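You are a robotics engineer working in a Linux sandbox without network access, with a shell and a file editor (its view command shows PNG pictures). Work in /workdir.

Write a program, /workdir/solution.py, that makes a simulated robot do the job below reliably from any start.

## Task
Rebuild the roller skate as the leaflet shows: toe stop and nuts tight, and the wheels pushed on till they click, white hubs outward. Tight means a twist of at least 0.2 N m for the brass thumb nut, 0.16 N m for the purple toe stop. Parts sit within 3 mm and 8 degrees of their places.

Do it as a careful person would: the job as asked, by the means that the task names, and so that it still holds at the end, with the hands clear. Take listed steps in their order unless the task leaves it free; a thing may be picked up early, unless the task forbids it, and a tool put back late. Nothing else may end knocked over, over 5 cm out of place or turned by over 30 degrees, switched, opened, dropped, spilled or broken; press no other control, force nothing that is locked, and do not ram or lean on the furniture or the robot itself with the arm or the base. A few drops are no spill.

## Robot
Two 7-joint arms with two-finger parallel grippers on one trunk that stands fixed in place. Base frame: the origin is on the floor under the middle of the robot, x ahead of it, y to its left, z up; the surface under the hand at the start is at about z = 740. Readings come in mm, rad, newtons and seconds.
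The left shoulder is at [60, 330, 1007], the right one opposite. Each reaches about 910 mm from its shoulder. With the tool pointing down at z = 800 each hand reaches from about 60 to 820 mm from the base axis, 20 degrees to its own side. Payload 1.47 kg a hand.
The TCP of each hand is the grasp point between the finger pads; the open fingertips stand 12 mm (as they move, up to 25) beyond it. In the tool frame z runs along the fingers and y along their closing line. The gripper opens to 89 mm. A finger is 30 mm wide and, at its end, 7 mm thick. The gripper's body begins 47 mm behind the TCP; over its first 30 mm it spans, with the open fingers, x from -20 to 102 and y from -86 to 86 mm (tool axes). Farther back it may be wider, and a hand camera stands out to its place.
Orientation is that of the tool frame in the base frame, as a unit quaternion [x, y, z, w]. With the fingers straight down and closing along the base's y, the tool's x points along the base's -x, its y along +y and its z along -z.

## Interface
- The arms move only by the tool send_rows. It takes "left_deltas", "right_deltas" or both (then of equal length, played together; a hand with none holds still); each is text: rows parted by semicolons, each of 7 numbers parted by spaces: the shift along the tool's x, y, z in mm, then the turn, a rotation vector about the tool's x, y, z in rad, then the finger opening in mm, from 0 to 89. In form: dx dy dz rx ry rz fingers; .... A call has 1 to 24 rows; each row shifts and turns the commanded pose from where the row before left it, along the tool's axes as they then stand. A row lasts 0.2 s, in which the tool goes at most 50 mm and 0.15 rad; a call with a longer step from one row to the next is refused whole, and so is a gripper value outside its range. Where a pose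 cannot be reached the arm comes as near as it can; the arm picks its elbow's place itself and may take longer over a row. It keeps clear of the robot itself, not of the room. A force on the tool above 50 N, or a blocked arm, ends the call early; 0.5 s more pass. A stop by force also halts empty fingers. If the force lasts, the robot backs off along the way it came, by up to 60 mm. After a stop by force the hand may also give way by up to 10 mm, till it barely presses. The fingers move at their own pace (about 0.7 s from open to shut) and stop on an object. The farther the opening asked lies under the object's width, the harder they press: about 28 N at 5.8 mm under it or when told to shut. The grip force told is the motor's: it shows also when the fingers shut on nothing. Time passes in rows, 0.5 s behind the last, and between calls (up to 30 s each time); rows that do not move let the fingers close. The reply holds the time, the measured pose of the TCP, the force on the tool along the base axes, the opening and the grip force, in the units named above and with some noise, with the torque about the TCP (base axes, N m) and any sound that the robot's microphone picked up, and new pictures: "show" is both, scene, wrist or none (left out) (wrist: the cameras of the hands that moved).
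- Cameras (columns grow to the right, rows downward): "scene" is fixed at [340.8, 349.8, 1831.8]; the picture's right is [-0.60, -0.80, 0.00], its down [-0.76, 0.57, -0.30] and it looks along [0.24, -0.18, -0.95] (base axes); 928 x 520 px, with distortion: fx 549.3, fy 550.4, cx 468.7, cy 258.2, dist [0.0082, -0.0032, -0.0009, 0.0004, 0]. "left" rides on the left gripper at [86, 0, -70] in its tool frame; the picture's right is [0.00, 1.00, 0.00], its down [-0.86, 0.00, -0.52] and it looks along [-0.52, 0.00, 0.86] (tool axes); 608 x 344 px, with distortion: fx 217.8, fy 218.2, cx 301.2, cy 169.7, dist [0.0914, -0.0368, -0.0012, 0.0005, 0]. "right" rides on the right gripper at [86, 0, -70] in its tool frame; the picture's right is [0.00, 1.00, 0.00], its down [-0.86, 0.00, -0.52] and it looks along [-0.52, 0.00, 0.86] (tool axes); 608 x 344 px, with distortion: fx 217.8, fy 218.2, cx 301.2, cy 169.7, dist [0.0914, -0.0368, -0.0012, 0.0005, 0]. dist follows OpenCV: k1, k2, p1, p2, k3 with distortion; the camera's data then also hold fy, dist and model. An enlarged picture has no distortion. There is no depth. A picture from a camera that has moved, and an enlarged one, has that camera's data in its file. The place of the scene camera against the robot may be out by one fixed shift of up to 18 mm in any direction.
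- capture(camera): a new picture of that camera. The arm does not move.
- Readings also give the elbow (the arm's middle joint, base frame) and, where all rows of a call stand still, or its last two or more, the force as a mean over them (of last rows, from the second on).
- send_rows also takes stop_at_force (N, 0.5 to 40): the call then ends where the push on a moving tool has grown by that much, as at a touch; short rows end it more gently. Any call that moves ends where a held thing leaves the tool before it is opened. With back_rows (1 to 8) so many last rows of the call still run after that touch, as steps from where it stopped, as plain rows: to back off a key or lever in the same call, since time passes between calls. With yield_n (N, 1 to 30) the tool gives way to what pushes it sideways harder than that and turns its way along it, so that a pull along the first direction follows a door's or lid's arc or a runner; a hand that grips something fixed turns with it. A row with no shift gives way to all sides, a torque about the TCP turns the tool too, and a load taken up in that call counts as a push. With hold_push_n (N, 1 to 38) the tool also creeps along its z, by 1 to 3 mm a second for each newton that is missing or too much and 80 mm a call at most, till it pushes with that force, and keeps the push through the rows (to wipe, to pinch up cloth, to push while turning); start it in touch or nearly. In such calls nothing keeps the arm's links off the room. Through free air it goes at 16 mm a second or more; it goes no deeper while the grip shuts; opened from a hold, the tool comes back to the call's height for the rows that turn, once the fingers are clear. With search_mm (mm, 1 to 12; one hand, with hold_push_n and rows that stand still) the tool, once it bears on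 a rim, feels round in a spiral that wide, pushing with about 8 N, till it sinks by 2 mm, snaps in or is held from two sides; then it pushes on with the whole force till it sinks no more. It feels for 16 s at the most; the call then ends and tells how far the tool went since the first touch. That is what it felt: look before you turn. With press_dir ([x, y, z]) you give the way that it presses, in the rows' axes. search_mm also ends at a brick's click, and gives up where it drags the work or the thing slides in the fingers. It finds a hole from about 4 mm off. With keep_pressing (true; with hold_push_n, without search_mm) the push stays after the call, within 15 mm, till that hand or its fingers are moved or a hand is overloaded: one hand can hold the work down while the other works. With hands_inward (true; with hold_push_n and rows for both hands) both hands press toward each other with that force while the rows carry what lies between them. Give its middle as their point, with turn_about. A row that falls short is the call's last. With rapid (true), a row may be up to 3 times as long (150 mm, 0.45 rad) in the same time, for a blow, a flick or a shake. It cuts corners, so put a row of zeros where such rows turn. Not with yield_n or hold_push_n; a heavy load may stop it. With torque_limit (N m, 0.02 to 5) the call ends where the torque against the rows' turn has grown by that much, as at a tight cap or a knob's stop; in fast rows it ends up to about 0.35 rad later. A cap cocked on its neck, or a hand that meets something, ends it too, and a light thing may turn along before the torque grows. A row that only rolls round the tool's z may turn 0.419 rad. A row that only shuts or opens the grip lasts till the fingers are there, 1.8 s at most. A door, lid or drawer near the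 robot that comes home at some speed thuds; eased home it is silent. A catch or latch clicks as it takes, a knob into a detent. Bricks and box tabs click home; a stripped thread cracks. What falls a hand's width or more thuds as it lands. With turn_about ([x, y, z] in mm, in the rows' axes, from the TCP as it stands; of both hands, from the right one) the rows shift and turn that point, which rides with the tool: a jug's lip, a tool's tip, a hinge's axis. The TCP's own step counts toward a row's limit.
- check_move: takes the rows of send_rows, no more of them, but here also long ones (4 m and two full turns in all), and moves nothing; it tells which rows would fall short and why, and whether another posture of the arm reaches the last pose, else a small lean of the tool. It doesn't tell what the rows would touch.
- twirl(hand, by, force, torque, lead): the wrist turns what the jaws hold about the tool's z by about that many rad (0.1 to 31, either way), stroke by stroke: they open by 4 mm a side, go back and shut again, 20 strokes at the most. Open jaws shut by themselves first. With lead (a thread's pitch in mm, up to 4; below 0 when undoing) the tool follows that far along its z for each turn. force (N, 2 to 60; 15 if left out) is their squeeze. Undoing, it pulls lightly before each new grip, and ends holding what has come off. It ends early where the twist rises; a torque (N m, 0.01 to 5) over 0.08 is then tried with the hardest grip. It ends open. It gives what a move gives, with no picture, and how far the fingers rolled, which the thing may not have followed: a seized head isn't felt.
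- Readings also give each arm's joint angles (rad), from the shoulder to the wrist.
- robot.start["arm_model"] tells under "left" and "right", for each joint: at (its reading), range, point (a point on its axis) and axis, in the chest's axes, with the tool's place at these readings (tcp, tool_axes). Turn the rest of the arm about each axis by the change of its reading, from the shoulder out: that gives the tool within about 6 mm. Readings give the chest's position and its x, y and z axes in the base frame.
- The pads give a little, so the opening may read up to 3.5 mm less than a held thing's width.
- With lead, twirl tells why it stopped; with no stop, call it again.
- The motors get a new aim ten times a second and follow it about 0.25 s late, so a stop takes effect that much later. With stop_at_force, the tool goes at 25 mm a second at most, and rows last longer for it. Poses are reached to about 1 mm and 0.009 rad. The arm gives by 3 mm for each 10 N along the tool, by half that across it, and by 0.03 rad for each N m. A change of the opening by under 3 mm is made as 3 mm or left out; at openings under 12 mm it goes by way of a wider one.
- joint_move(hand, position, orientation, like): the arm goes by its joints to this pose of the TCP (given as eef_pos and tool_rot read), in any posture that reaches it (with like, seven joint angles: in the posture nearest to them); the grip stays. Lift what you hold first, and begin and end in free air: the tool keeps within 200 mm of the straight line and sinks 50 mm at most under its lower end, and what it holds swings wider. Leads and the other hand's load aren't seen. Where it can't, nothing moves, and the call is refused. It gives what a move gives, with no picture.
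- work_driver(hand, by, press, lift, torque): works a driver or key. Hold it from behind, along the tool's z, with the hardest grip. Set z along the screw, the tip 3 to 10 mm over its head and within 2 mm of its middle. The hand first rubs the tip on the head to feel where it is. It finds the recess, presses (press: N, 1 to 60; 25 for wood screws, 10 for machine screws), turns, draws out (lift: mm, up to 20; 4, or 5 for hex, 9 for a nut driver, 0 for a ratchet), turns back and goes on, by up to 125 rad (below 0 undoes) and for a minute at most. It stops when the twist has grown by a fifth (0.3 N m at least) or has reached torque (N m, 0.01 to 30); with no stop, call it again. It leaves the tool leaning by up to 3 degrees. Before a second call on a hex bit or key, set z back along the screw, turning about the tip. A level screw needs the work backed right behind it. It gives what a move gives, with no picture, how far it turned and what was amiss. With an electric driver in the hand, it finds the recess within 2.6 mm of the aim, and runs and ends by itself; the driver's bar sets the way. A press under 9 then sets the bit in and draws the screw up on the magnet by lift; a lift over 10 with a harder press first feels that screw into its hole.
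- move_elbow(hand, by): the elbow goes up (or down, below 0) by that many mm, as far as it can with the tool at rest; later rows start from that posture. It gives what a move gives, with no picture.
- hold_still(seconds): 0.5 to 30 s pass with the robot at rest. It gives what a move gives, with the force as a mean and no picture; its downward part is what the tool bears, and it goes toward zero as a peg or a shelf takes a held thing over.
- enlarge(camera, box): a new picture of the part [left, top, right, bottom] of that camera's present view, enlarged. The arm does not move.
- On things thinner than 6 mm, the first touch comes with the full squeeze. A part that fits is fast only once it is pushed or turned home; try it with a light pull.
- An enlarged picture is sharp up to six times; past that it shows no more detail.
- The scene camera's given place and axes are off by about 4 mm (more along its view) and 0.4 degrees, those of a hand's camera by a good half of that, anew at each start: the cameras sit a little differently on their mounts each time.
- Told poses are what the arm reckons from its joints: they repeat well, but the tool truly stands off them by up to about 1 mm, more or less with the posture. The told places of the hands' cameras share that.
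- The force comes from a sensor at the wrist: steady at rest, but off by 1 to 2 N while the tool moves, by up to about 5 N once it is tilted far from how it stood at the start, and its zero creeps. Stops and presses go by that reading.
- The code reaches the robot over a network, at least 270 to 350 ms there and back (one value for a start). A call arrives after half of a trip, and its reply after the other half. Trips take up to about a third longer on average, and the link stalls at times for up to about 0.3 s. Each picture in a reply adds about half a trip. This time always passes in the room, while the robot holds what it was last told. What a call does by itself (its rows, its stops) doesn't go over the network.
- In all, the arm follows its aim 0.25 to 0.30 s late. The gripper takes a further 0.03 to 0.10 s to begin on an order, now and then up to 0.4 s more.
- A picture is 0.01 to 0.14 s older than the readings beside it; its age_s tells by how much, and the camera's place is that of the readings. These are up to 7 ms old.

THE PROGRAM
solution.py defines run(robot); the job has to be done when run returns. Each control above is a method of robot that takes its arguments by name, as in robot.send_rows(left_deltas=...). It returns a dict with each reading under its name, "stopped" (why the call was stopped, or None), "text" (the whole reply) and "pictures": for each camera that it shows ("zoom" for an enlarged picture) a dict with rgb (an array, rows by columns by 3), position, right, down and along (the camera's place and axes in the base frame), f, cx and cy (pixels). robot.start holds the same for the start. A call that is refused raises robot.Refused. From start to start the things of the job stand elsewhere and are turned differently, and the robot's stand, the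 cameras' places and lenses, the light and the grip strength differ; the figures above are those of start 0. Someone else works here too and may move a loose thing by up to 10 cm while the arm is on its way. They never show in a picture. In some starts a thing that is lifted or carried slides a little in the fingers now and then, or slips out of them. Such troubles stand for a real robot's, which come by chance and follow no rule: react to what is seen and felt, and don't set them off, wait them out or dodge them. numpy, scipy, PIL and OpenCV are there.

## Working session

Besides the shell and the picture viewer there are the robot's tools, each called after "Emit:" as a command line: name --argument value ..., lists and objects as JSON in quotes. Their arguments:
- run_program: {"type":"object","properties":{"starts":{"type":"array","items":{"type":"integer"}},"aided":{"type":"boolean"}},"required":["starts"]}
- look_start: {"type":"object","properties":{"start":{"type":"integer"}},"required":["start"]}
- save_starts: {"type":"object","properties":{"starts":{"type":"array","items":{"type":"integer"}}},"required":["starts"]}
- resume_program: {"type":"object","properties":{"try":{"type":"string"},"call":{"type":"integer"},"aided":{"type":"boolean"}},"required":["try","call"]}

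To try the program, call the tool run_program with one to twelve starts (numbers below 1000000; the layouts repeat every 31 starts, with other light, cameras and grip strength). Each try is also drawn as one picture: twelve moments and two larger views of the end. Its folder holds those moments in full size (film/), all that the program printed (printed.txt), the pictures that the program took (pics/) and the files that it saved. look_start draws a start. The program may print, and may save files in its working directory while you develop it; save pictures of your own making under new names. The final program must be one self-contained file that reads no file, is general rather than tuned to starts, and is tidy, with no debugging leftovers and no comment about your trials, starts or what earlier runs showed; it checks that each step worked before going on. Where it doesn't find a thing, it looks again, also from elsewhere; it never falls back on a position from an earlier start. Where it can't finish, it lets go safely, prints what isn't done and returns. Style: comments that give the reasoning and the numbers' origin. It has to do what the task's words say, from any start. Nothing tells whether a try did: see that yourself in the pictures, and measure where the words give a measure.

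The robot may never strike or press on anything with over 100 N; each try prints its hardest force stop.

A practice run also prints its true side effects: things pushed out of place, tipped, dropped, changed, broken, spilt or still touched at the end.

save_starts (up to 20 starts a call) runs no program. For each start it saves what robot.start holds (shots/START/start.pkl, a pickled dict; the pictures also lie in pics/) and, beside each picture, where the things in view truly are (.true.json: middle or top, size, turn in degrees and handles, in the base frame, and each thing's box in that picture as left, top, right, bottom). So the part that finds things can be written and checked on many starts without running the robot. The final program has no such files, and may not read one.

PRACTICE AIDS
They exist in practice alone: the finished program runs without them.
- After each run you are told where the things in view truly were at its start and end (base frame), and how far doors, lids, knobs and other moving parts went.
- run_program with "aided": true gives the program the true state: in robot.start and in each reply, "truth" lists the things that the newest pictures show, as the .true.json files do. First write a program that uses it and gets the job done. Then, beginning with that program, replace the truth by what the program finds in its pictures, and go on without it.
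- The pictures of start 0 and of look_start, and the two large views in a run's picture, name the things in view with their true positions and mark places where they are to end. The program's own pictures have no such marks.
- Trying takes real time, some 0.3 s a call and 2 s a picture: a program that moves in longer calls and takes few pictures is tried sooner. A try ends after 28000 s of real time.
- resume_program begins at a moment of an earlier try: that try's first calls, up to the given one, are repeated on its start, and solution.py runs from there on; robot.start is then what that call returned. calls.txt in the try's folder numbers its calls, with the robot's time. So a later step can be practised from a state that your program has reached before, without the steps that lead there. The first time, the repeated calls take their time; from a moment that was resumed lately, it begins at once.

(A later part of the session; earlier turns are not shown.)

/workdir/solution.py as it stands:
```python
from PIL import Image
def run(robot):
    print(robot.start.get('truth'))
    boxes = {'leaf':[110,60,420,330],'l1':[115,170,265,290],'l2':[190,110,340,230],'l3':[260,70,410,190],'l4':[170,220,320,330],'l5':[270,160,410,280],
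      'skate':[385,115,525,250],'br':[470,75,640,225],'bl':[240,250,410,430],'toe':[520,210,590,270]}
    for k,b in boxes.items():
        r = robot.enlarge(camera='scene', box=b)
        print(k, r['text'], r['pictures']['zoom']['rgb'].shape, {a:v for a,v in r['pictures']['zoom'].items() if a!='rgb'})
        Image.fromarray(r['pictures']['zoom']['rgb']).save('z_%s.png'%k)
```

View /tmp/a.png

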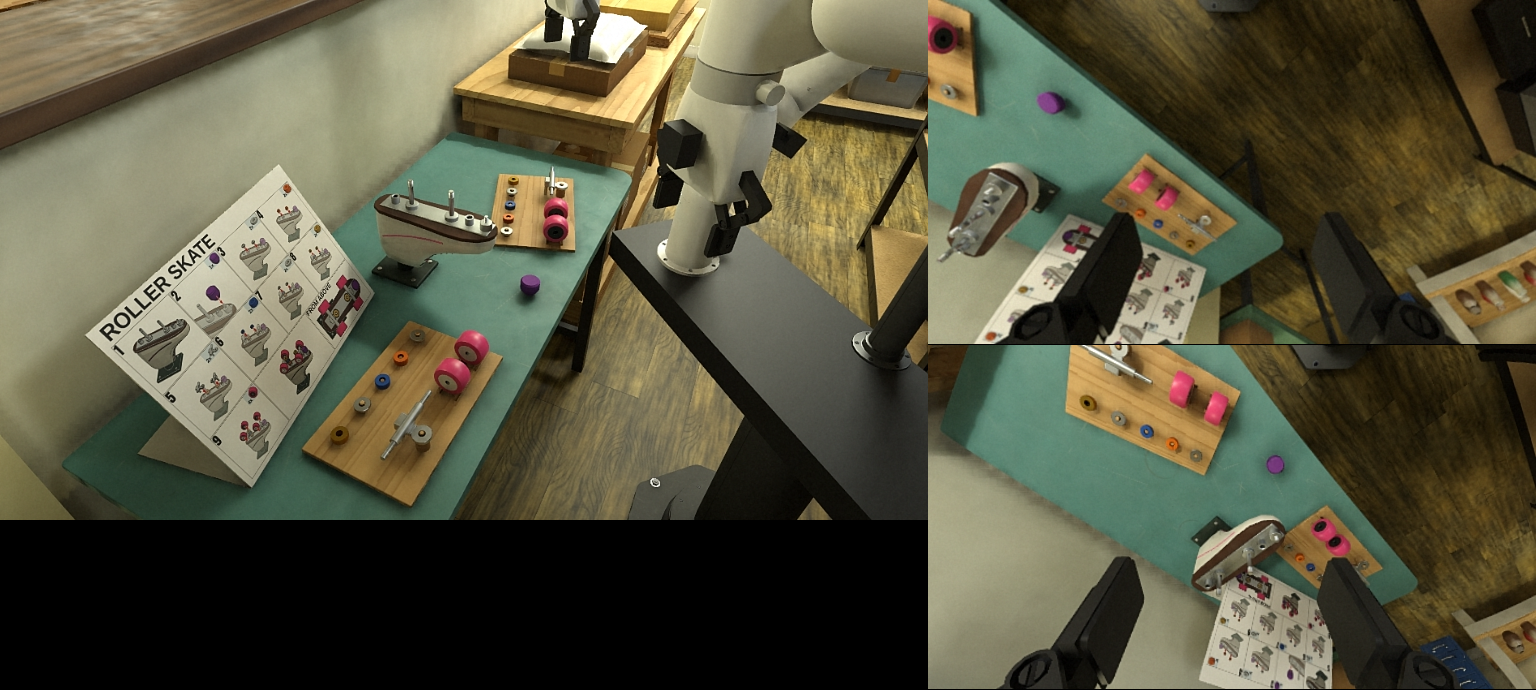

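```bash
mkdir -p /workdir/dev; cd /workdir/dev; cat > lib0.py <<'EOF'
import math
import numpy as np
import cv2
from scipy.spatial.transform import Rotation as Rot
np.set_printoptions(precision=2, suppress=True, linewidth=160)

def down_rot(yaw, tilt=0.0):
    c, s = math.cos(yaw), math.sin(yaw)
    R = np.array([[c, s, 0], [s, -c, 0], [0, 0, -1.0]])
    return R @ Rot.from_rotvec([0, tilt, 0]).as_matrix()

class Kin:
    def __init__(self, start, hand):
        m = start['arm_model'][hand]
        A = np.array(start['chest axes']).T; o = np.array(start['chest position'])
        self.q0 = np.array(m['at']); self.lo, self.hi = np.array(m['range']).T
        self.pt = np.array(m['point']) @ A.T + o
        self.ax = np.array(m['axis']) @ A.T
        self.ax /= np.linalg.norm(self.ax, axis=1)[:, None]
        self.tcp = A @ np.array(m['tcp']) + o
        self.R0 = Rot.from_matrix(A @ np.array(m['tool_axes']).T).as_matrix()
    def fk(self, q):
        R = np.eye(3); t = np.zeros(3); pts = []; axs = []
        Rs = Rot.from_rotvec(self.ax * (np.asarray(q) - self.q0)[:, None]).as_matrix()
        for i in range(7):
            pts.append(R @ self.pt[i] + t); axs.append(R @ self.ax[i])
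            t = t + R @ (self.pt[i] - Rs[i] @ self.pt[i]); R = R @ Rs[i]
        return R @ self.tcp + t, R @ self.R0, np.array(pts), np.array(axs)
    def ik(self, p, R, q, n=60):
        q = np.array(q, float)
        for _ in range(n):
            p1, R1, pts, axs = self.fk(q)
            e = np.r_[(p - p1) / 300, Rot.from_matrix(R @ R1.T).as_rotvec()]
            if np.abs(e).max() < 3e-4: break
            J = np.r_[np.cross(axs, p1 - pts).T / 300, axs.T]
            dq = J.T @ np.linalg.solve(J @ J.T + 1e-3 * np.eye(6), e)
            q = np.clip(q + dq * min(1, .4 / np.abs(dq).max()), self.lo, self.hi)
        return q, np.linalg.norm(e[:3]) * 300, np.linalg.norm(e[3:])

class Hand:
    def __init__(self, robot, name):
        self.robot, self.name = robot, name
        self.kin = Kin(robot.start, name) if 'arm_model' in robot.start else None
        self.read(robot.start); self.grip = 89.0
    def read(self, r):
        n = self.name; self.last = r
        self.p = np.array(r[n + '_eef_pos']); self.R = Rot.from_quat(r[n + '_tool_rot']).as_matrix()
        self.q = np.array(r[n + '_joint angles']); self.gap = r[n + '_finger_gap']; self.F = np.array(r[n + '_wrist_force'])
        return r
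    def send(self, rows, **kw):
        txt = '; '.join(' '.join('%.5f' % v for v in r) for r in rows)
        return self.read(self.robot.send_rows(**{self.name + '_deltas': txt}, **kw))
    def rows_to(self, p, R, step=40, rstep=.14, turn=None):
        rv = Rot.from_matrix(R @ self.R.T).as_rotvec() if turn is None else turn
        n = max(1, int(math.ceil(max(np.linalg.norm(p - self.p) / step, np.linalg.norm(rv) / rstep))))
        rows = []; Rc = self.R
        for i in range(n):
            rows.append(np.r_[Rc.T @ (p - self.p) / n, Rc.T @ rv / n, self.grip])
            Rc = Rot.from_rotvec(rv / n).as_matrix() @ Rc
        return rows
    def go(self, p, R=None, step=40, turn=None, **kw):
        p = np.array(p, float); R = self.R if R is None else R
        rows = self.rows_to(p, R, step, turn=turn)
        for i in range(0, len(rows), 24):
            r = self.send(rows[i:i + 24], **kw)
            if r['stopped']: print('STOP', r['stopped']); break
        print('go', self.name, p, 'err', self.p - p, Rot.from_matrix(self.R @ R.T).as_rotvec() * 1000, 'q', self.q, 'F', self.F, 't', r['time'])
        return r
    def jgo(self, p, R, like=None):
        kw = {} if like is None else {'like': [float(v) for v in like]}
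        r = self.read(self.robot.joint_move(hand=self.name, position=[float(v) for v in p], orientation=[float(v) for v in Rot.from_matrix(R).as_quat()], **kw))
        print('jgo', self.name, p, 'err', self.p - p, Rot.from_matrix(self.R @ R.T).as_rotvec() * 1000, 'q', self.q, 't', r['time'])
        return r
    def fingers(self, g):
        self.grip = g
        return self.send([[0, 0, 0, 0, 0, 0, g]])
    def zoom(self, P, half_w):
        c = self.p + self.R @ np.array([86, 0, -70.])
        ax = self.R @ np.array([[0, 1, 0], [-.857, 0, -.515], [-.515, 0, .857]]).T
        v = (np.array(P) - c) @ ax
        u = np.array([301.2, 169.7]) + 218 * v[:2] / v[2]
        w = half_w * 218 / v[2]; h = w * 344 / 608
        box = [int(max(0, u[0] - w)), int(max(0, u[1] - h)), int(min(607, u[0] + w)), int(min(343, u[1] + h))]
        r = self.robot.enlarge(camera=self.name, box=box)
        print('zoom', P, box, r['text'])
        return r['pictures']['zoom']
EOF
cat > e1.py <<'EOF'
def run(robot):
    L = Hand(robot, 'left'); Rr = Hand(robot, 'right')
    Rr.go([400, -200, 1130])
    r = L.go([520, 330, 1100], show='wrist'); print(r['text'])
    L.jgo([600, 200, 1080], down_rot(math.radians(110)))
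    robot.capture(camera='left')
    L.zoom([670, 105, 900], 150)
    L.go([640, 130, 1030], down_rot(math.radians(90)), show='wrist')
    L.zoom([670, 105, 900], 150)
    L.go([640, 130, 1030], down_rot(math.radians(90)))
    L.go([640, 130, 1030], down_rot(math.radians(90)))
    L.go([600, 110, 1030], down_rot(math.radians(140)), show='wrist')
    L.zoom([670, 105, 900], 150)
    L.go([600, 110, 1030], down_rot(math.radians(30)), show='wrist')
    L.zoom([670, 105, 900], 150)
    for p in ([700, 105, 1030], [740, 105, 960]):
        rows = L.rows_to(np.array(p, float), L.R, step=400)
        print(robot.check_move(left_deltas='; '.join(' '.join('%.4f' % v for v in r) for r in rows)))
EOF
cat lib0.py e1.py > ../solution.py
```

```text
(no output)
```

Emit:
run_program --starts '[0]'

```text
start 0: the program ran to its end; ended at 22 s after 15 calls; force stops 0; side effects: none; picture: runs/004_start0/film.png
truly, at the start (base frame, mm): steel washer middle [690.0, 341.0, 760.0], turned -88.0 degrees; orange cushion middle [688.0, 396.0, 756.0], turned -88.0 degrees; blue cushion middle [686.0, 451.0, 755.0], turned -88.0 degrees; steel washer middle [684.0, 506.0, 760.0], turned -88.0 degrees; skate truck middle [580.0, 515.0, 773.0], turned 2.0 degrees; steel washer middle [753.0, -40.0, 760.0], turned -90.0 degrees; orange cushion middle [753.0, -95.0, 756.0], turned -90.0 degrees; blue cushion middle [753.0, -150.0, 755.0], turned -90.0 degrees; steel washer middle [754.0, -205.0, 760.0], turned -90.0 degrees; skate truck middle [650.0, -219.0, 773.0], turned 0.0 degrees; pink wheel middle [585.0, 334.0, 780.0], turned -65.0 degrees; pink wheel middle [583.0, 402.0, 780.0], turned -65.0 degrees; brass thumb nut middle [682.0, 564.0, 755.0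], turned -88.0 degrees; pink wheel middle [648.0, -38.0, 780.0], turned -112.0 degrees; pink wheel middle [648.0, -106.0, 780.0], turned -112.0 degrees; brass thumb nut middle [754.0, -263.0, 755.0], turned -90.0 degrees
truly, at the end (base frame, mm): steel washer middle [690.0, 341.0, 760.0], turned -88.0 degrees; orange cushion middle [688.0, 396.0, 756.0], turned -88.0 degrees; blue cushion middle [686.0, 451.0, 755.0], turned -88.0 degrees; steel washer middle [684.0, 506.0, 760.0], turned -88.0 degrees; skate truck middle [580.0, 515.0, 773.0], turned 2.0 degrees; steel washer middle [753.0, -40.0, 760.0], turned -90.0 degrees; orange cushion middle [753.0, -95.0, 756.0], turned -90.0 degrees; blue cushion middle [753.0, -150.0, 755.0], turned -90.0 degrees; steel washer middle [754.0, -205.0, 760.0], turned -90.0 degrees; skate truck middle [650.0, -219.0, 773.0], turned 0.0 degrees; pink wheel middle [585.0, 334.0, 780.0], turned -65.0 degrees; pink wheel middle [583.0, 402.0, 780.0], turned -65.0 degrees; brass thumb nut middle [682.0, 564.0, 755.0], turned -88.0 degrees; pink wheel middle [648.0, -38.0, 780.0], turned -112.0 degrees; pink wheel middle [648.0, -106.0, 780.0], turned -112.0 degrees; brass thumb nut middle [754.0, -263.0, 755.0], turned -90.0 degrees

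right_torque: [0.0, -0.01, 0.0]
right_finger_gap: 88.8
right_finger_force: 0.1
right_joint angles: [0.049, -0.374, 0.243, 1.932, 0.087, 1.574, -2.866]
right_elbow: [-0.0, -320.1, 1298.0]
left joints allow a turn about the tool's z of: [6.109, -0.698]
chest position: [-0.1, 0.0, 1007.0]
chest axes: [[1.0, 0.0, 0.0], [0.0, 1.0, 0.0], [0.0, 0.0, 1.0]]
jgo left [600, 200, 1080] err [ 0.3 -0.1 -0.6] [-4.42  0.66 -0.87] q [-0.41  0.39  0.86  1.35 -0.28  1.53  2.33] t 6.0
zoom [670, 105, 900] [220, 139, 427, 256] 2.99 times; it has an f, cx and cy of its own
go left [ 640.  130. 1030.] err [0.5 1.  1.2] [ 4.24  1.41 -2.83] q [-0.17  0.64  0.83  1.14 -0.46  1.54  2.13] F [0.  0.3 0. ] t 9.5
zoom [670, 105, 900] [187, 82, 471, 243] 2.18 times; it has an f, cx and cy of its own
go left [ 640.  130. 1030.] err [-0.1 -0.4 -1.8] [-0.   -2.83  7.07] q [-0.18  0.63  0.83  1.17 -0.45  1.52  2.15] F [0.  0.2 0.1] t 12.1
go left [ 640.  130. 1030.] err [-0.6 -0.7  0.7] [-0.   -5.66 -2.83] q [-0.18  0.63  0.83  1.16 -0.45  1.52  2.14] F [ 0.1  0.  -0.1] t 13.3
go left [ 600.  110. 1030.] err [ 0.2 -0.1 -0.2] [-1.2   2.56  4.01] q [-0.15  0.47  0.73  1.36 -0.3   1.44  3.02] F [ 0.   0.  -0.1] t 15.9
zoom [670, 105, 900] [204, 111, 471, 262] 2.32 times; it has an f, cx and cy of its own
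go left [ 600.  110. 1030.] err [0.3 0.7 0.6] [ 3.86  1.04 -7.93] q [-0.35  0.6   1.09  1.34 -0.53  1.5   1.21] F [ 0.  -0.2  0. ] t 20.5
zoom [670, 105, 900] [172, 0, 523, 176] 1.81 times; it has an f, cx and cy of its own
{'stopped': None, 'text': 'left hand would fall short: row 1 (row 1: the arm is stretched; short by 14.0 mm and 0.0 rad; no clear posture reaches the last pose from here; it does with the tool turned by [-0.07, -0.244, 0.0] rad about the base axes)', 'left hand would fall short': 'row 1 (row 1: the arm is stretched; short by 14.0 mm and 0.0 rad; no clear posture reaches the last pose from here; it does with the tool turned by [-0.07, -0.244, 0.0] rad about the base axes)', 'pictures': {}}
{'stopped': None, 'text': 'left hand would fall short: row 1 (row 1: the arm is stretched; short by 34.0 mm and 0.0 rad; no clear posture reaches the last pose from here; it does with the tool turned by [0.262, -0.454, 0.0] rad about the base axes)', 'left hand would fall short': 'row 1 (row 1: the arm is stretched; short by 34.0 mm and 0.0 rad; no clear posture reaches the last pose from here; it does with the tool turned by [0.262, -0.454, 0.0] rad about the base axes)', 'pictures': {}}
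```

```bash
cd /workdir; ls runs/004_start0/pics; head -20 runs/004_start0/printed.txt; cat > dev/sheet.py <<'EOF'
import sys
from PIL import Image, ImageDraw
def sheet(files, out, cols=2, w=760):
    ims=[Image.open(f).convert('RGB') for f in files]
    ims=[im.resize((w,int(im.height*w/im.width)),Image.LANCZOS) for im in ims]
    h=max(im.height for im in ims); rows=(len(ims)+cols-1)//cols
    W=Image.new('RGB',(w*cols,h*rows))
    for j,im in enumerate(ims):
        ImageDraw.Draw(im).text((3,3),files[j].split('/')[-1],fill=(255,255,0))
        W.paste(im,((j%cols)*w,(j//cols)*h))
    W.save(out)
if __name__=='__main__':
    sheet(sys.argv[3:], '/tmp/a.png', int(sys.argv[1]), int(sys.argv[2]))
EOF
python3 dev/sheet.py 2 760 runs/004_start0/pics/*zoom.png
```

```text
000_left.json
000_left.png
000_right.json
000_right.png
000_scene.json
000_scene.png
002_left.json
002_left.png
005_left.json
005_left.png
006_zoom.json
006_zoom.png
007_left.json
007_left.png
008_zoom.json
008_zoom.png
012_left.json
012_left.png
013_zoom.json
013_zoom.png
014_left.json
014_left.png
016_zoom.json
016_zoom.png
go right [ 400. -200. 1130.] err [ 0.  -1.  -0.2] [ 2. -0. -0.] q [ 0.05 -0.38  0.24  1.93  0.09  1.57 -2.87] F [-0.2  0.  -0.2] t 1.9
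go left [ 520.  330. 1100.] err [0.  0.7 0.8] [-2.  2. -0.] q [-1.54 -0.34  1.3   1.71  0.33  1.54  2.87] F [-0.1  0.  -0.1] t 3.4
time: 3.4
left_eef_pos: [520.0, 330.7, 1100.8]
left_tool_rot: [0.0, 1.0, -0.002, -0.001]
left_wrist_force: [-0.1, 0.0, -0.1]
left_torque: [0.0, -0.02, 0.0]
left_finger_gap: 88.8
left_finger_force: 0.1
left_joint angles: [-1.543, -0.344, 1.3, 1.707, 0.333, 1.536, 2.871]
left_elbow: [107.9, 243.0, 1287.9]
right_eef_pos: [400.3, -200.5, 1129.9]
right_tool_rot: [0.0, 1.0, -0.001, 0.0]
right_wrist_force: [-0.1, 0.0, 0.1]
right_torque: [0.0, -0.01, 0.0]
right_finger_gap: 88.8
right_finger_force: 0.1
right_joint angles: [0.049, -0.374, 0.243, 1.932, 0.087, 1.574, -2.866]
right_elbow: [-0.0, -320.1, 1298.0]
left joints allow a turn about the tool's z of: [6.109, -0.698]
```

View /tmp/a.png

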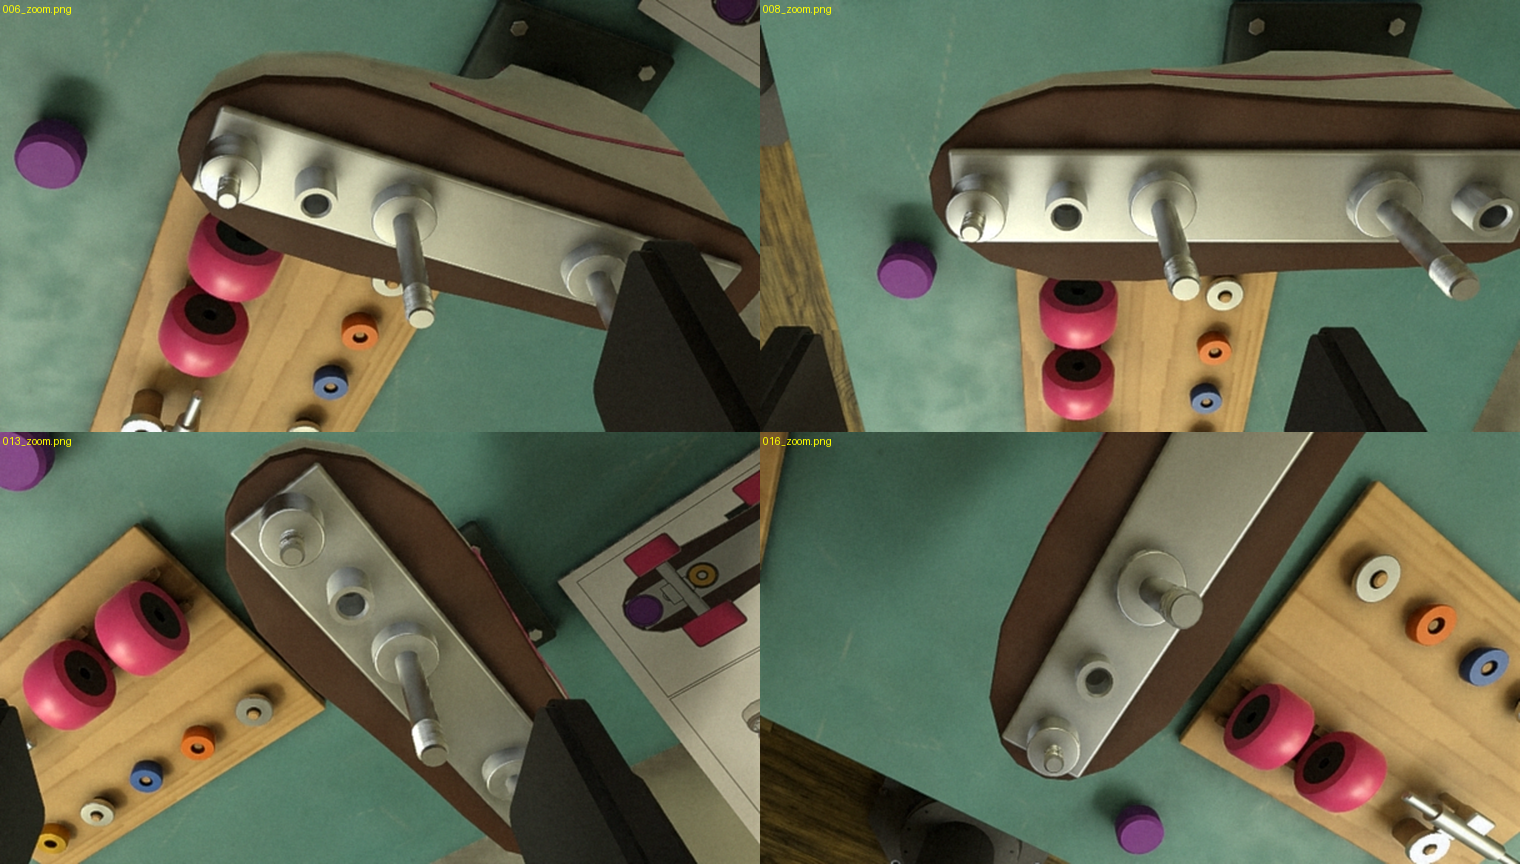

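```bash
cd /workdir; cat runs/004_start0/pics/008_zoom.json; echo; cat > dev/tri.py <<'EOF'
import json,numpy as np
from PIL import Image
np.set_printoptions(precision=2, suppress=True, linewidth=160)
def cam(f):
    c=json.load(open(f.replace('.png','.json'))); c['rgb']=np.array(Image.open(f).convert('RGB')); return c
def ray(c,u,v):
    d=np.array(c['along'])+np.array(c['right'])*(u-c['cx'])/c['f']+np.array(c['down'])*(v-c['cy'])/c.get('fy',c['f'])
    return np.array(c['position']),d/np.linalg.norm(d)
def tri(obs):
    A=np.zeros((3,3));b=np.zeros(3)
    for o,d in obs:
        M=np.eye(3)-np.outer(d,d);A+=M;b+=M@o
    p=np.linalg.solve(A,b)
    return p,np.array([np.linalg.norm(np.cross(p-o,d)) for o,d in obs])
def atz(c,u,v,z):
    o,d=ray(c,u,v); return o+d*(z-o[2])/d[2]
EOF
python3 - <<'EOF'
import sys; sys.path.insert(0,'/workdir/dev')
from tri import *
C=[cam(f'/workdir/runs/004_start0/pics/{k}_zoom.png') for k in ('006','008','013','016')]
print([c['rgb'].shape for c in C])
off=[(0,0),(760,0),(0,432),(760,432)]
pts={'stud':[(227,200),(971,233),(291,554),(1054,763)],'cupF':[(316,203),(1066,215),(351,603),(1098,682)],
'kpF':[(421,318),(1185,289),(434,755),(1186,612)],'kpR':[None,(1465,286),None,None],'toe':[(48,163),(908,276),None,(1140,832)],
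'c1':[(222,107),(949,149),(319,464),(1078,777)],'c2':[(193,187),(960,240),(230,532),(1002,738)],'seatF':[(405,216),(1163,207),(405,657),(1152,590)]}
for k,v in pts.items():
    obs=[ray(c,(p[0]-o[0])*c['rgb'].shape[1]/760,(p[1]-o[1])*c['rgb'].shape[1]/760) for c,o,p in zip(C,off,v) if p]
    if len(obs)>1: print(k,*tri(obs))
    else: 
        o,d=obs[0]; print(k,[o+d*(z-o[2])/d[2] for z in (950,955,960)])
EOF
```

```text
{"position": [640.7, 215.7, 1101.4], "right": [1.0, -0.0032, -0.003], "down": [-0.0012, -0.86, 0.5103], "along": [-0.0041, -0.5103, -0.86], "f": 474.5, "cx": 248.0, "cy": 187.6, "age_s": 0.032}
[(346, 608, 3), (346, 608, 3), (346, 608, 3), (346, 608, 3)]
stud [605.38 109.17 920.98] [1.09 0.54 0.54 1.72]
cupF [638.86 109.04 908.02] [0.88 0.62 0.53 1.25]
kpF [675.46 108.71 953.94] [0.88 0.38 0.36 1.11]
kpR [array([763.23, 106.99, 950.  ]), array([759.18, 110.58, 955.  ]), array([755.14, 114.17, 960.  ])]
toe [524.94 -21.9  757.88] [2.61 0.08 2.58]
c1 [595.62 116.7  887.52] [ 6.08 10.34 11.31 26.47]
c2 [595.94 112.55 921.02] [ 4.72  7.41 15.86 22.14]
seatF [675.97 108.42 900.03] [0.74 0.47 0.9  1.05]
```

```bash
cd /workdir/dev; cat > e2.py <<'EOF'
D = math.radians
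def run(robot):
    L = Hand(robot, 'left'); Rr = Hand(robot, 'right')
    R = down_rot(D(5), D(45))
    q, e1, e2 = L.kin.ik(np.array([600, 400, 1000.]), R, [0, .3, 0, 1.2, 0, .2, 0]); print(q, e1, e2)
    L.jgo([600, 400, 1000], R, like=q)
    robot.capture(camera='left'); robot.capture(camera='scene')
    for i in range(3):
        L.send([[0,0,0,0,0,0,89]]); print('still', L.p, L.R[:,2]*1000)
    for i in range(4):
        p0=L.p.copy(); L.send([[0.4,0,0,0,0,0,89]]); print('small', (L.p-p0)@L.R)
    for i in range(4):
        p0=L.p.copy(); L.send([[-0.4,0,0,0,0,0,89]]); print('small', (L.p-p0)@L.R)
    for i in range(4):
        p0=L.p.copy(); L.send([[0,10*(-1)**i,0,0,0,0,89]]); print('10', (L.p-p0)@L.R)
        L.send([[0,0,0,0,0,0,89]]*3); print('  ', (L.p-p0)@L.R)
    for g in (89, 60, 40, 26, 12):
        L.fingers(g); print('gap', L.gap)
        L.zoom(L.p + L.R @ [0,0,15], max(30, g/2+12))
    L.fingers(89)
    for P in ([690,341,763],[688,396,762],[686,451,761],[682,564,761]):
        L.go(np.array(P)+[-15,0,45], R); L.zoom(P, 32)
    L.go([600,515,900], R)
    L.go([570,515,840], R); L.zoom([580,515,785], 75)
    L.go([570,368,860], R); L.zoom([584,368,785], 75)
    L.go([570,515,880], R)
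    R2 = down_rot(D(0), D(0))
    L.go([560,515,840], R2); L.zoom([580,515,775], 75)
    R2 = down_rot(D(90), D(0))
    L.go([580,480,840], R2); L.zoom([580,515,775], 55)
    L.go([580,440,835], R2); L.zoom([580,515,775], 55)
    L.go([580,515,880], R2)
    R2 = down_rot(D(-90), D(0))
    L.go([580,515,880], down_rot(0,0))
    L.go([580,515,880], R2)
    L.go([580,510,835], R2); L.zoom([580,515,775], 55)
    L.go([580,400,850], R2); L.zoom([584,400,780], 55)
    L.go([500,400,1000], down_rot(0,0))
EOF
cat lib0.py e2.py > ../solution.py
```

```text
(no output)
```

Emit:
run_program --starts '[0]'

```text
start 0: the program ran to its end; ended at 84 s after 61 calls; force stops 0; side effects: none; picture: runs/005_start0/film.png
truly, at the start (base frame, mm): steel washer middle [690.0, 341.0, 760.0], turned -88.0 degrees; orange cushion middle [688.0, 396.0, 756.0], turned -88.0 degrees; blue cushion middle [686.0, 451.0, 755.0], turned -88.0 degrees; steel washer middle [684.0, 506.0, 760.0], turned -88.0 degrees; skate truck middle [580.0, 515.0, 773.0], turned 2.0 degrees; steel washer middle [753.0, -40.0, 760.0], turned -90.0 degrees; orange cushion middle [753.0, -95.0, 756.0], turned -90.0 degrees; blue cushion middle [753.0, -150.0, 755.0], turned -90.0 degrees; steel washer middle [754.0, -205.0, 760.0], turned -90.0 degrees; skate truck middle [650.0, -219.0, 773.0], turned 0.0 degrees; pink wheel middle [585.0, 334.0, 780.0], turned -65.0 degrees; pink wheel middle [583.0, 402.0, 780.0], turned -65.0 degrees; brass thumb nut middle [682.0, 564.0, 755.0], turned -88.0 degrees; pink wheel middle [648.0, -38.0, 780.0], turned -112.0 degrees; pink wheel middle [648.0, -106.0, 780.0], turned -112.0 degrees; brass thumb nut middle [754.0, -263.0,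 755.0], turned -90.0 degrees
truly, at the end (base frame, mm): steel washer middle [690.0, 341.0, 760.0], turned -88.0 degrees; orange cushion middle [688.0, 396.0, 756.0], turned -88.0 degrees; blue cushion middle [686.0, 451.0, 755.0], turned -88.0 degrees; steel washer middle [684.0, 506.0, 760.0], turned -88.0 degrees; skate truck middle [580.0, 515.0, 773.0], turned 2.0 degrees; steel washer middle [753.0, -40.0, 760.0], turned -90.0 degrees; orange cushion middle [753.0, -95.0, 756.0], turned -90.0 degrees; blue cushion middle [753.0, -150.0, 755.0], turned -90.0 degrees; steel washer middle [754.0, -205.0, 760.0], turned -90.0 degrees; skate truck middle [650.0, -219.0, 773.0], turned 0.0 degrees; pink wheel middle [585.0, 334.0, 780.0], turned -65.0 degrees; pink wheel middle [583.0, 402.0, 780.0], turned -65.0 degrees; brass thumb nut middle [682.0, 564.0, 755.0], turned -88.0 degrees; pink wheel middle [648.0, -38.0, 780.0], turned -112.0 degrees; pink wheel middle [648.0, -106.0, 780.0], turned -112.0 degrees; brass thumb nut middle [754.0, -263.0, 755.0], turned -90.0 degrees
96  0.74  0.62  2.08  0.1  -0.29 -0.65] F [0.2 0.3 0. ] t 49.6
zoom [682, 564, 761] [258, 192, 350, 244] 6.64 times; it has an f, cx and cy of its own
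go left [600. 515. 900.] err [-0.4 -0.8 -0.9] [-1.76 -1.34  0.74] q [-1.34  0.35  1.    2.42  0.07 -0.23 -0.48] F [ 0.6 -0.3  0. ] t 51.9
go left [570. 515. 840.] err [1.1 0.4 0.2] [-3.92 -1.43 -4.48] q [-1.3   0.5   0.93  2.51  0.1  -0.41 -0.61] F [0.5 0.6 0.4] t 53.3
zoom [580, 515, 785] [200, 169, 404, 285] 3.03 times; it has an f, cx and cy of its own
go left [570. 368. 860.] err [ 0.3 -0.5 -0.2] [ 7.15 -0.95  0.11] q [-0.81  0.3   0.9   2.61  0.56 -0.54 -0.56] F [0.2 0.6 0.2] t 55.9
zoom [584, 368, 785] [211, 169, 393, 272] 3.39 times; it has an f, cx and cy of its own
go left [570. 515. 880.] err [-1.3  1.5 -1. ] [3.58 3.36 3.02] q [-1.45  0.37  1.06  2.52  0.02 -0.3  -0.47] F [0.3 0.5 0.2] t 58.4
go left [560. 515. 840.] err [ 0.5 -0.5  0.6] [-2. -4.  4.] q [-0.82  0.41  0.51  1.95 -0.26  0.85 -0.17] F [0.8 0.2 0.4] t 60.5
zoom [580, 515, 775] [191, 89, 408, 212] 2.84 times; it has an f, cx and cy of its own
go left [580. 480. 840.] err [-0.4  0.7 -1.1] [-2.83  5.65 -7.07] q [-0.53  0.4   0.27  1.91 -0.14  0.85  1.38] F [0.6 0.1 0.3] t 65.2
zoom [580, 515, 775] [217, 83, 386, 179] 3.64 times; it has an f, cx and cy of its own
go left [580. 440. 835.] err [-0.3 -0.1 -0.1] [ 2.83 -2.83  2.83] q [-0.47  0.38  0.28  1.97 -0.14  0.81  1.46] F [0.3 0.2 0.1] t 67.2
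zoom [580, 515, 775] [199, 4, 404, 120] 3.03 times; it has an f, cx and cy of its own
go left [580. 515. 880.] err [-0.3 -0.2  0.5] [-7.07  1.41  1.41] q [-0.56  0.37  0.24  1.83 -0.1   0.96  1.29] F [0.4 0.3 0.4] t 69.3
go left [580. 515. 880.] err [0.4 0.5 0.3] [ 4.  0. -6.] q [-0.76  0.4   0.48  1.83 -0.22  0.97 -0.2 ] F [ 0.2  0.2 -0.1] t 72.8
go left [580. 515. 880.] err [-0.3 -0.2  0.2] [-1.41 -4.24  5.66] q [-0.98  0.46  0.74  1.83 -0.36  0.99 -1.67] F [0.3 0.1 0.4] t 76.2
go left [580. 510. 835.] err [ 0.4 -0.4 -0.2] [ 4.24  1.41 -2.83] q [-0.96  0.54  0.72  1.86 -0.45  0.91 -1.61] F [0.4 0.2 0.2] t 77.5
zoom [580, 515, 775] [225, 142, 377, 228] 4.04 times; it has an f, cx and cy of its own
go left [580. 400. 850.] err [-0.9  0.3  0.6] [-5.66 -0.    2.83] q [-0.85  0.44  0.78  1.97 -0.39  0.89 -1.44] F [0.4 0.3 0.2] t 80.0
zoom [584, 400, 780] [221, 130, 367, 212] 4.21 times; it has an f, cx and cy of its own
go left [ 500.  400. 1000.] err [ 0.7 -0.9  0.6] [ 6.  0. -2.] q [-0.88 -0.13  0.69  2.05  0.08  1.19 -0.23] F [0.2 0.3 0.3] t 84.1
```

```bash
cd /workdir; head -36 runs/005_start0/printed.txt; Z=(runs/005_start0/pics/*zoom.png); python3 dev/sheet.py 3 608 runs/005_start0/pics/00[1-4]_{left,scene}.png "${Z[@]:0:9}" 2>/dev/null || python3 dev/sheet.py 3 608 $(ls runs/005_start0/pics/00[1-4]_*.png) "${Z[@]:0:9}"; cp /tmp/a.png /tmp/b.png;  python3 dev/sheet.py 2 760 "${Z[@]:9}"
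```

```text
[ 0.01 -0.12 -0.12  2.46  0.18  0.02 -0.2 ] 0.007589700520351945 5.8192789151218244e-05
jgo left [600, 400, 1000] err [ 0.2  0.4 -0.5] [ 3.78 -1.09  3.03] q [-0.06 -0.12 -0.05  2.46  0.19  0.01 -0.21] t 4.2
still [ 600.3  400.4 1000. ] [ 704.9    67.2  -706.12]
still [ 600.3  400.4 1000. ] [ 704.9    67.2  -706.12]
still [ 600.3  400.4 1000. ] [ 704.9    67.2  -706.12]
small [0. 0. 0.]
small [ 1.39  0.47 -0.31]
small [-0.08  0.1   0.06]
small [0. 0. 0.]
small [0. 0. 0.]
small [0. 0. 0.]
small [-1.73 -0.7   0.25]
small [ 0.35  0.12 -0.08]
10 [-0.41  9.7  -0.16]
   [-0.35  9.8  -0.24]
10 [ 0.27 -8.5   0.16]
   [ 0.02 -9.02  0.19]
10 [-0.24  9.22  0.01]
   [-0.04  9.33 -0.07]
10 [ 0.   -8.72  0.17]
   [-0.17 -9.44  0.  ]
gap 88.8
zoom [610.38 400.61 989.11] [196, 165, 406, 284] 2.95 times; it has an f, cx and cy of its own
gap 60.0
zoom [610.38 400.61 989.11] [223, 181, 379, 269] 3.94 times; it has an f, cx and cy of its own
gap 40.0
zoom [610.38 400.61 989.11] [241, 191, 360, 259] 5.15 times; it has an f, cx and cy of its own
gap 26.0
zoom [610.38 400.61 989.11] [245, 193, 357, 256] 5.47 times; it has an f, cx and cy of its own
gap 12.0
zoom [610.38 400.61 989.11] [245, 193, 357, 256] 5.47 times; it has an f, cx and cy of its own
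go left [675. 341. 808.] err [0.4 0.1 0.1] [ 0.66  3.23 -0.35] q [-0.29  0.63  0.47  2.17  0.67 -0.52 -0.67] F [0.4 0.3 0.2] t 42.6
zoom [690, 341, 763] [257, 193, 349, 245] 6.64 times; it has an f, cx and cy of its own
go left [673. 396. 807.] err [-0.7 -1.1  0.5] [-1.25 -5.78  5.21] q [-0.48  0.63  0.51  2.2   0.5  -0.5  -0.63] F [-0.2 -0.2  0.3] t 44.6
zoom [688, 396, 762] [255, 191, 347, 243] 6.64 times; it has an f, cx and cy of its own
go left [671. 451. 806.] err [ 0.  -0.1 -0.6] [-2.55  9.41 -3.71] q [-0.64  0.65  0.54  2.19  0.35 -0.42 -0.62] F [0.1 0.4 0.3] t 47.3
```

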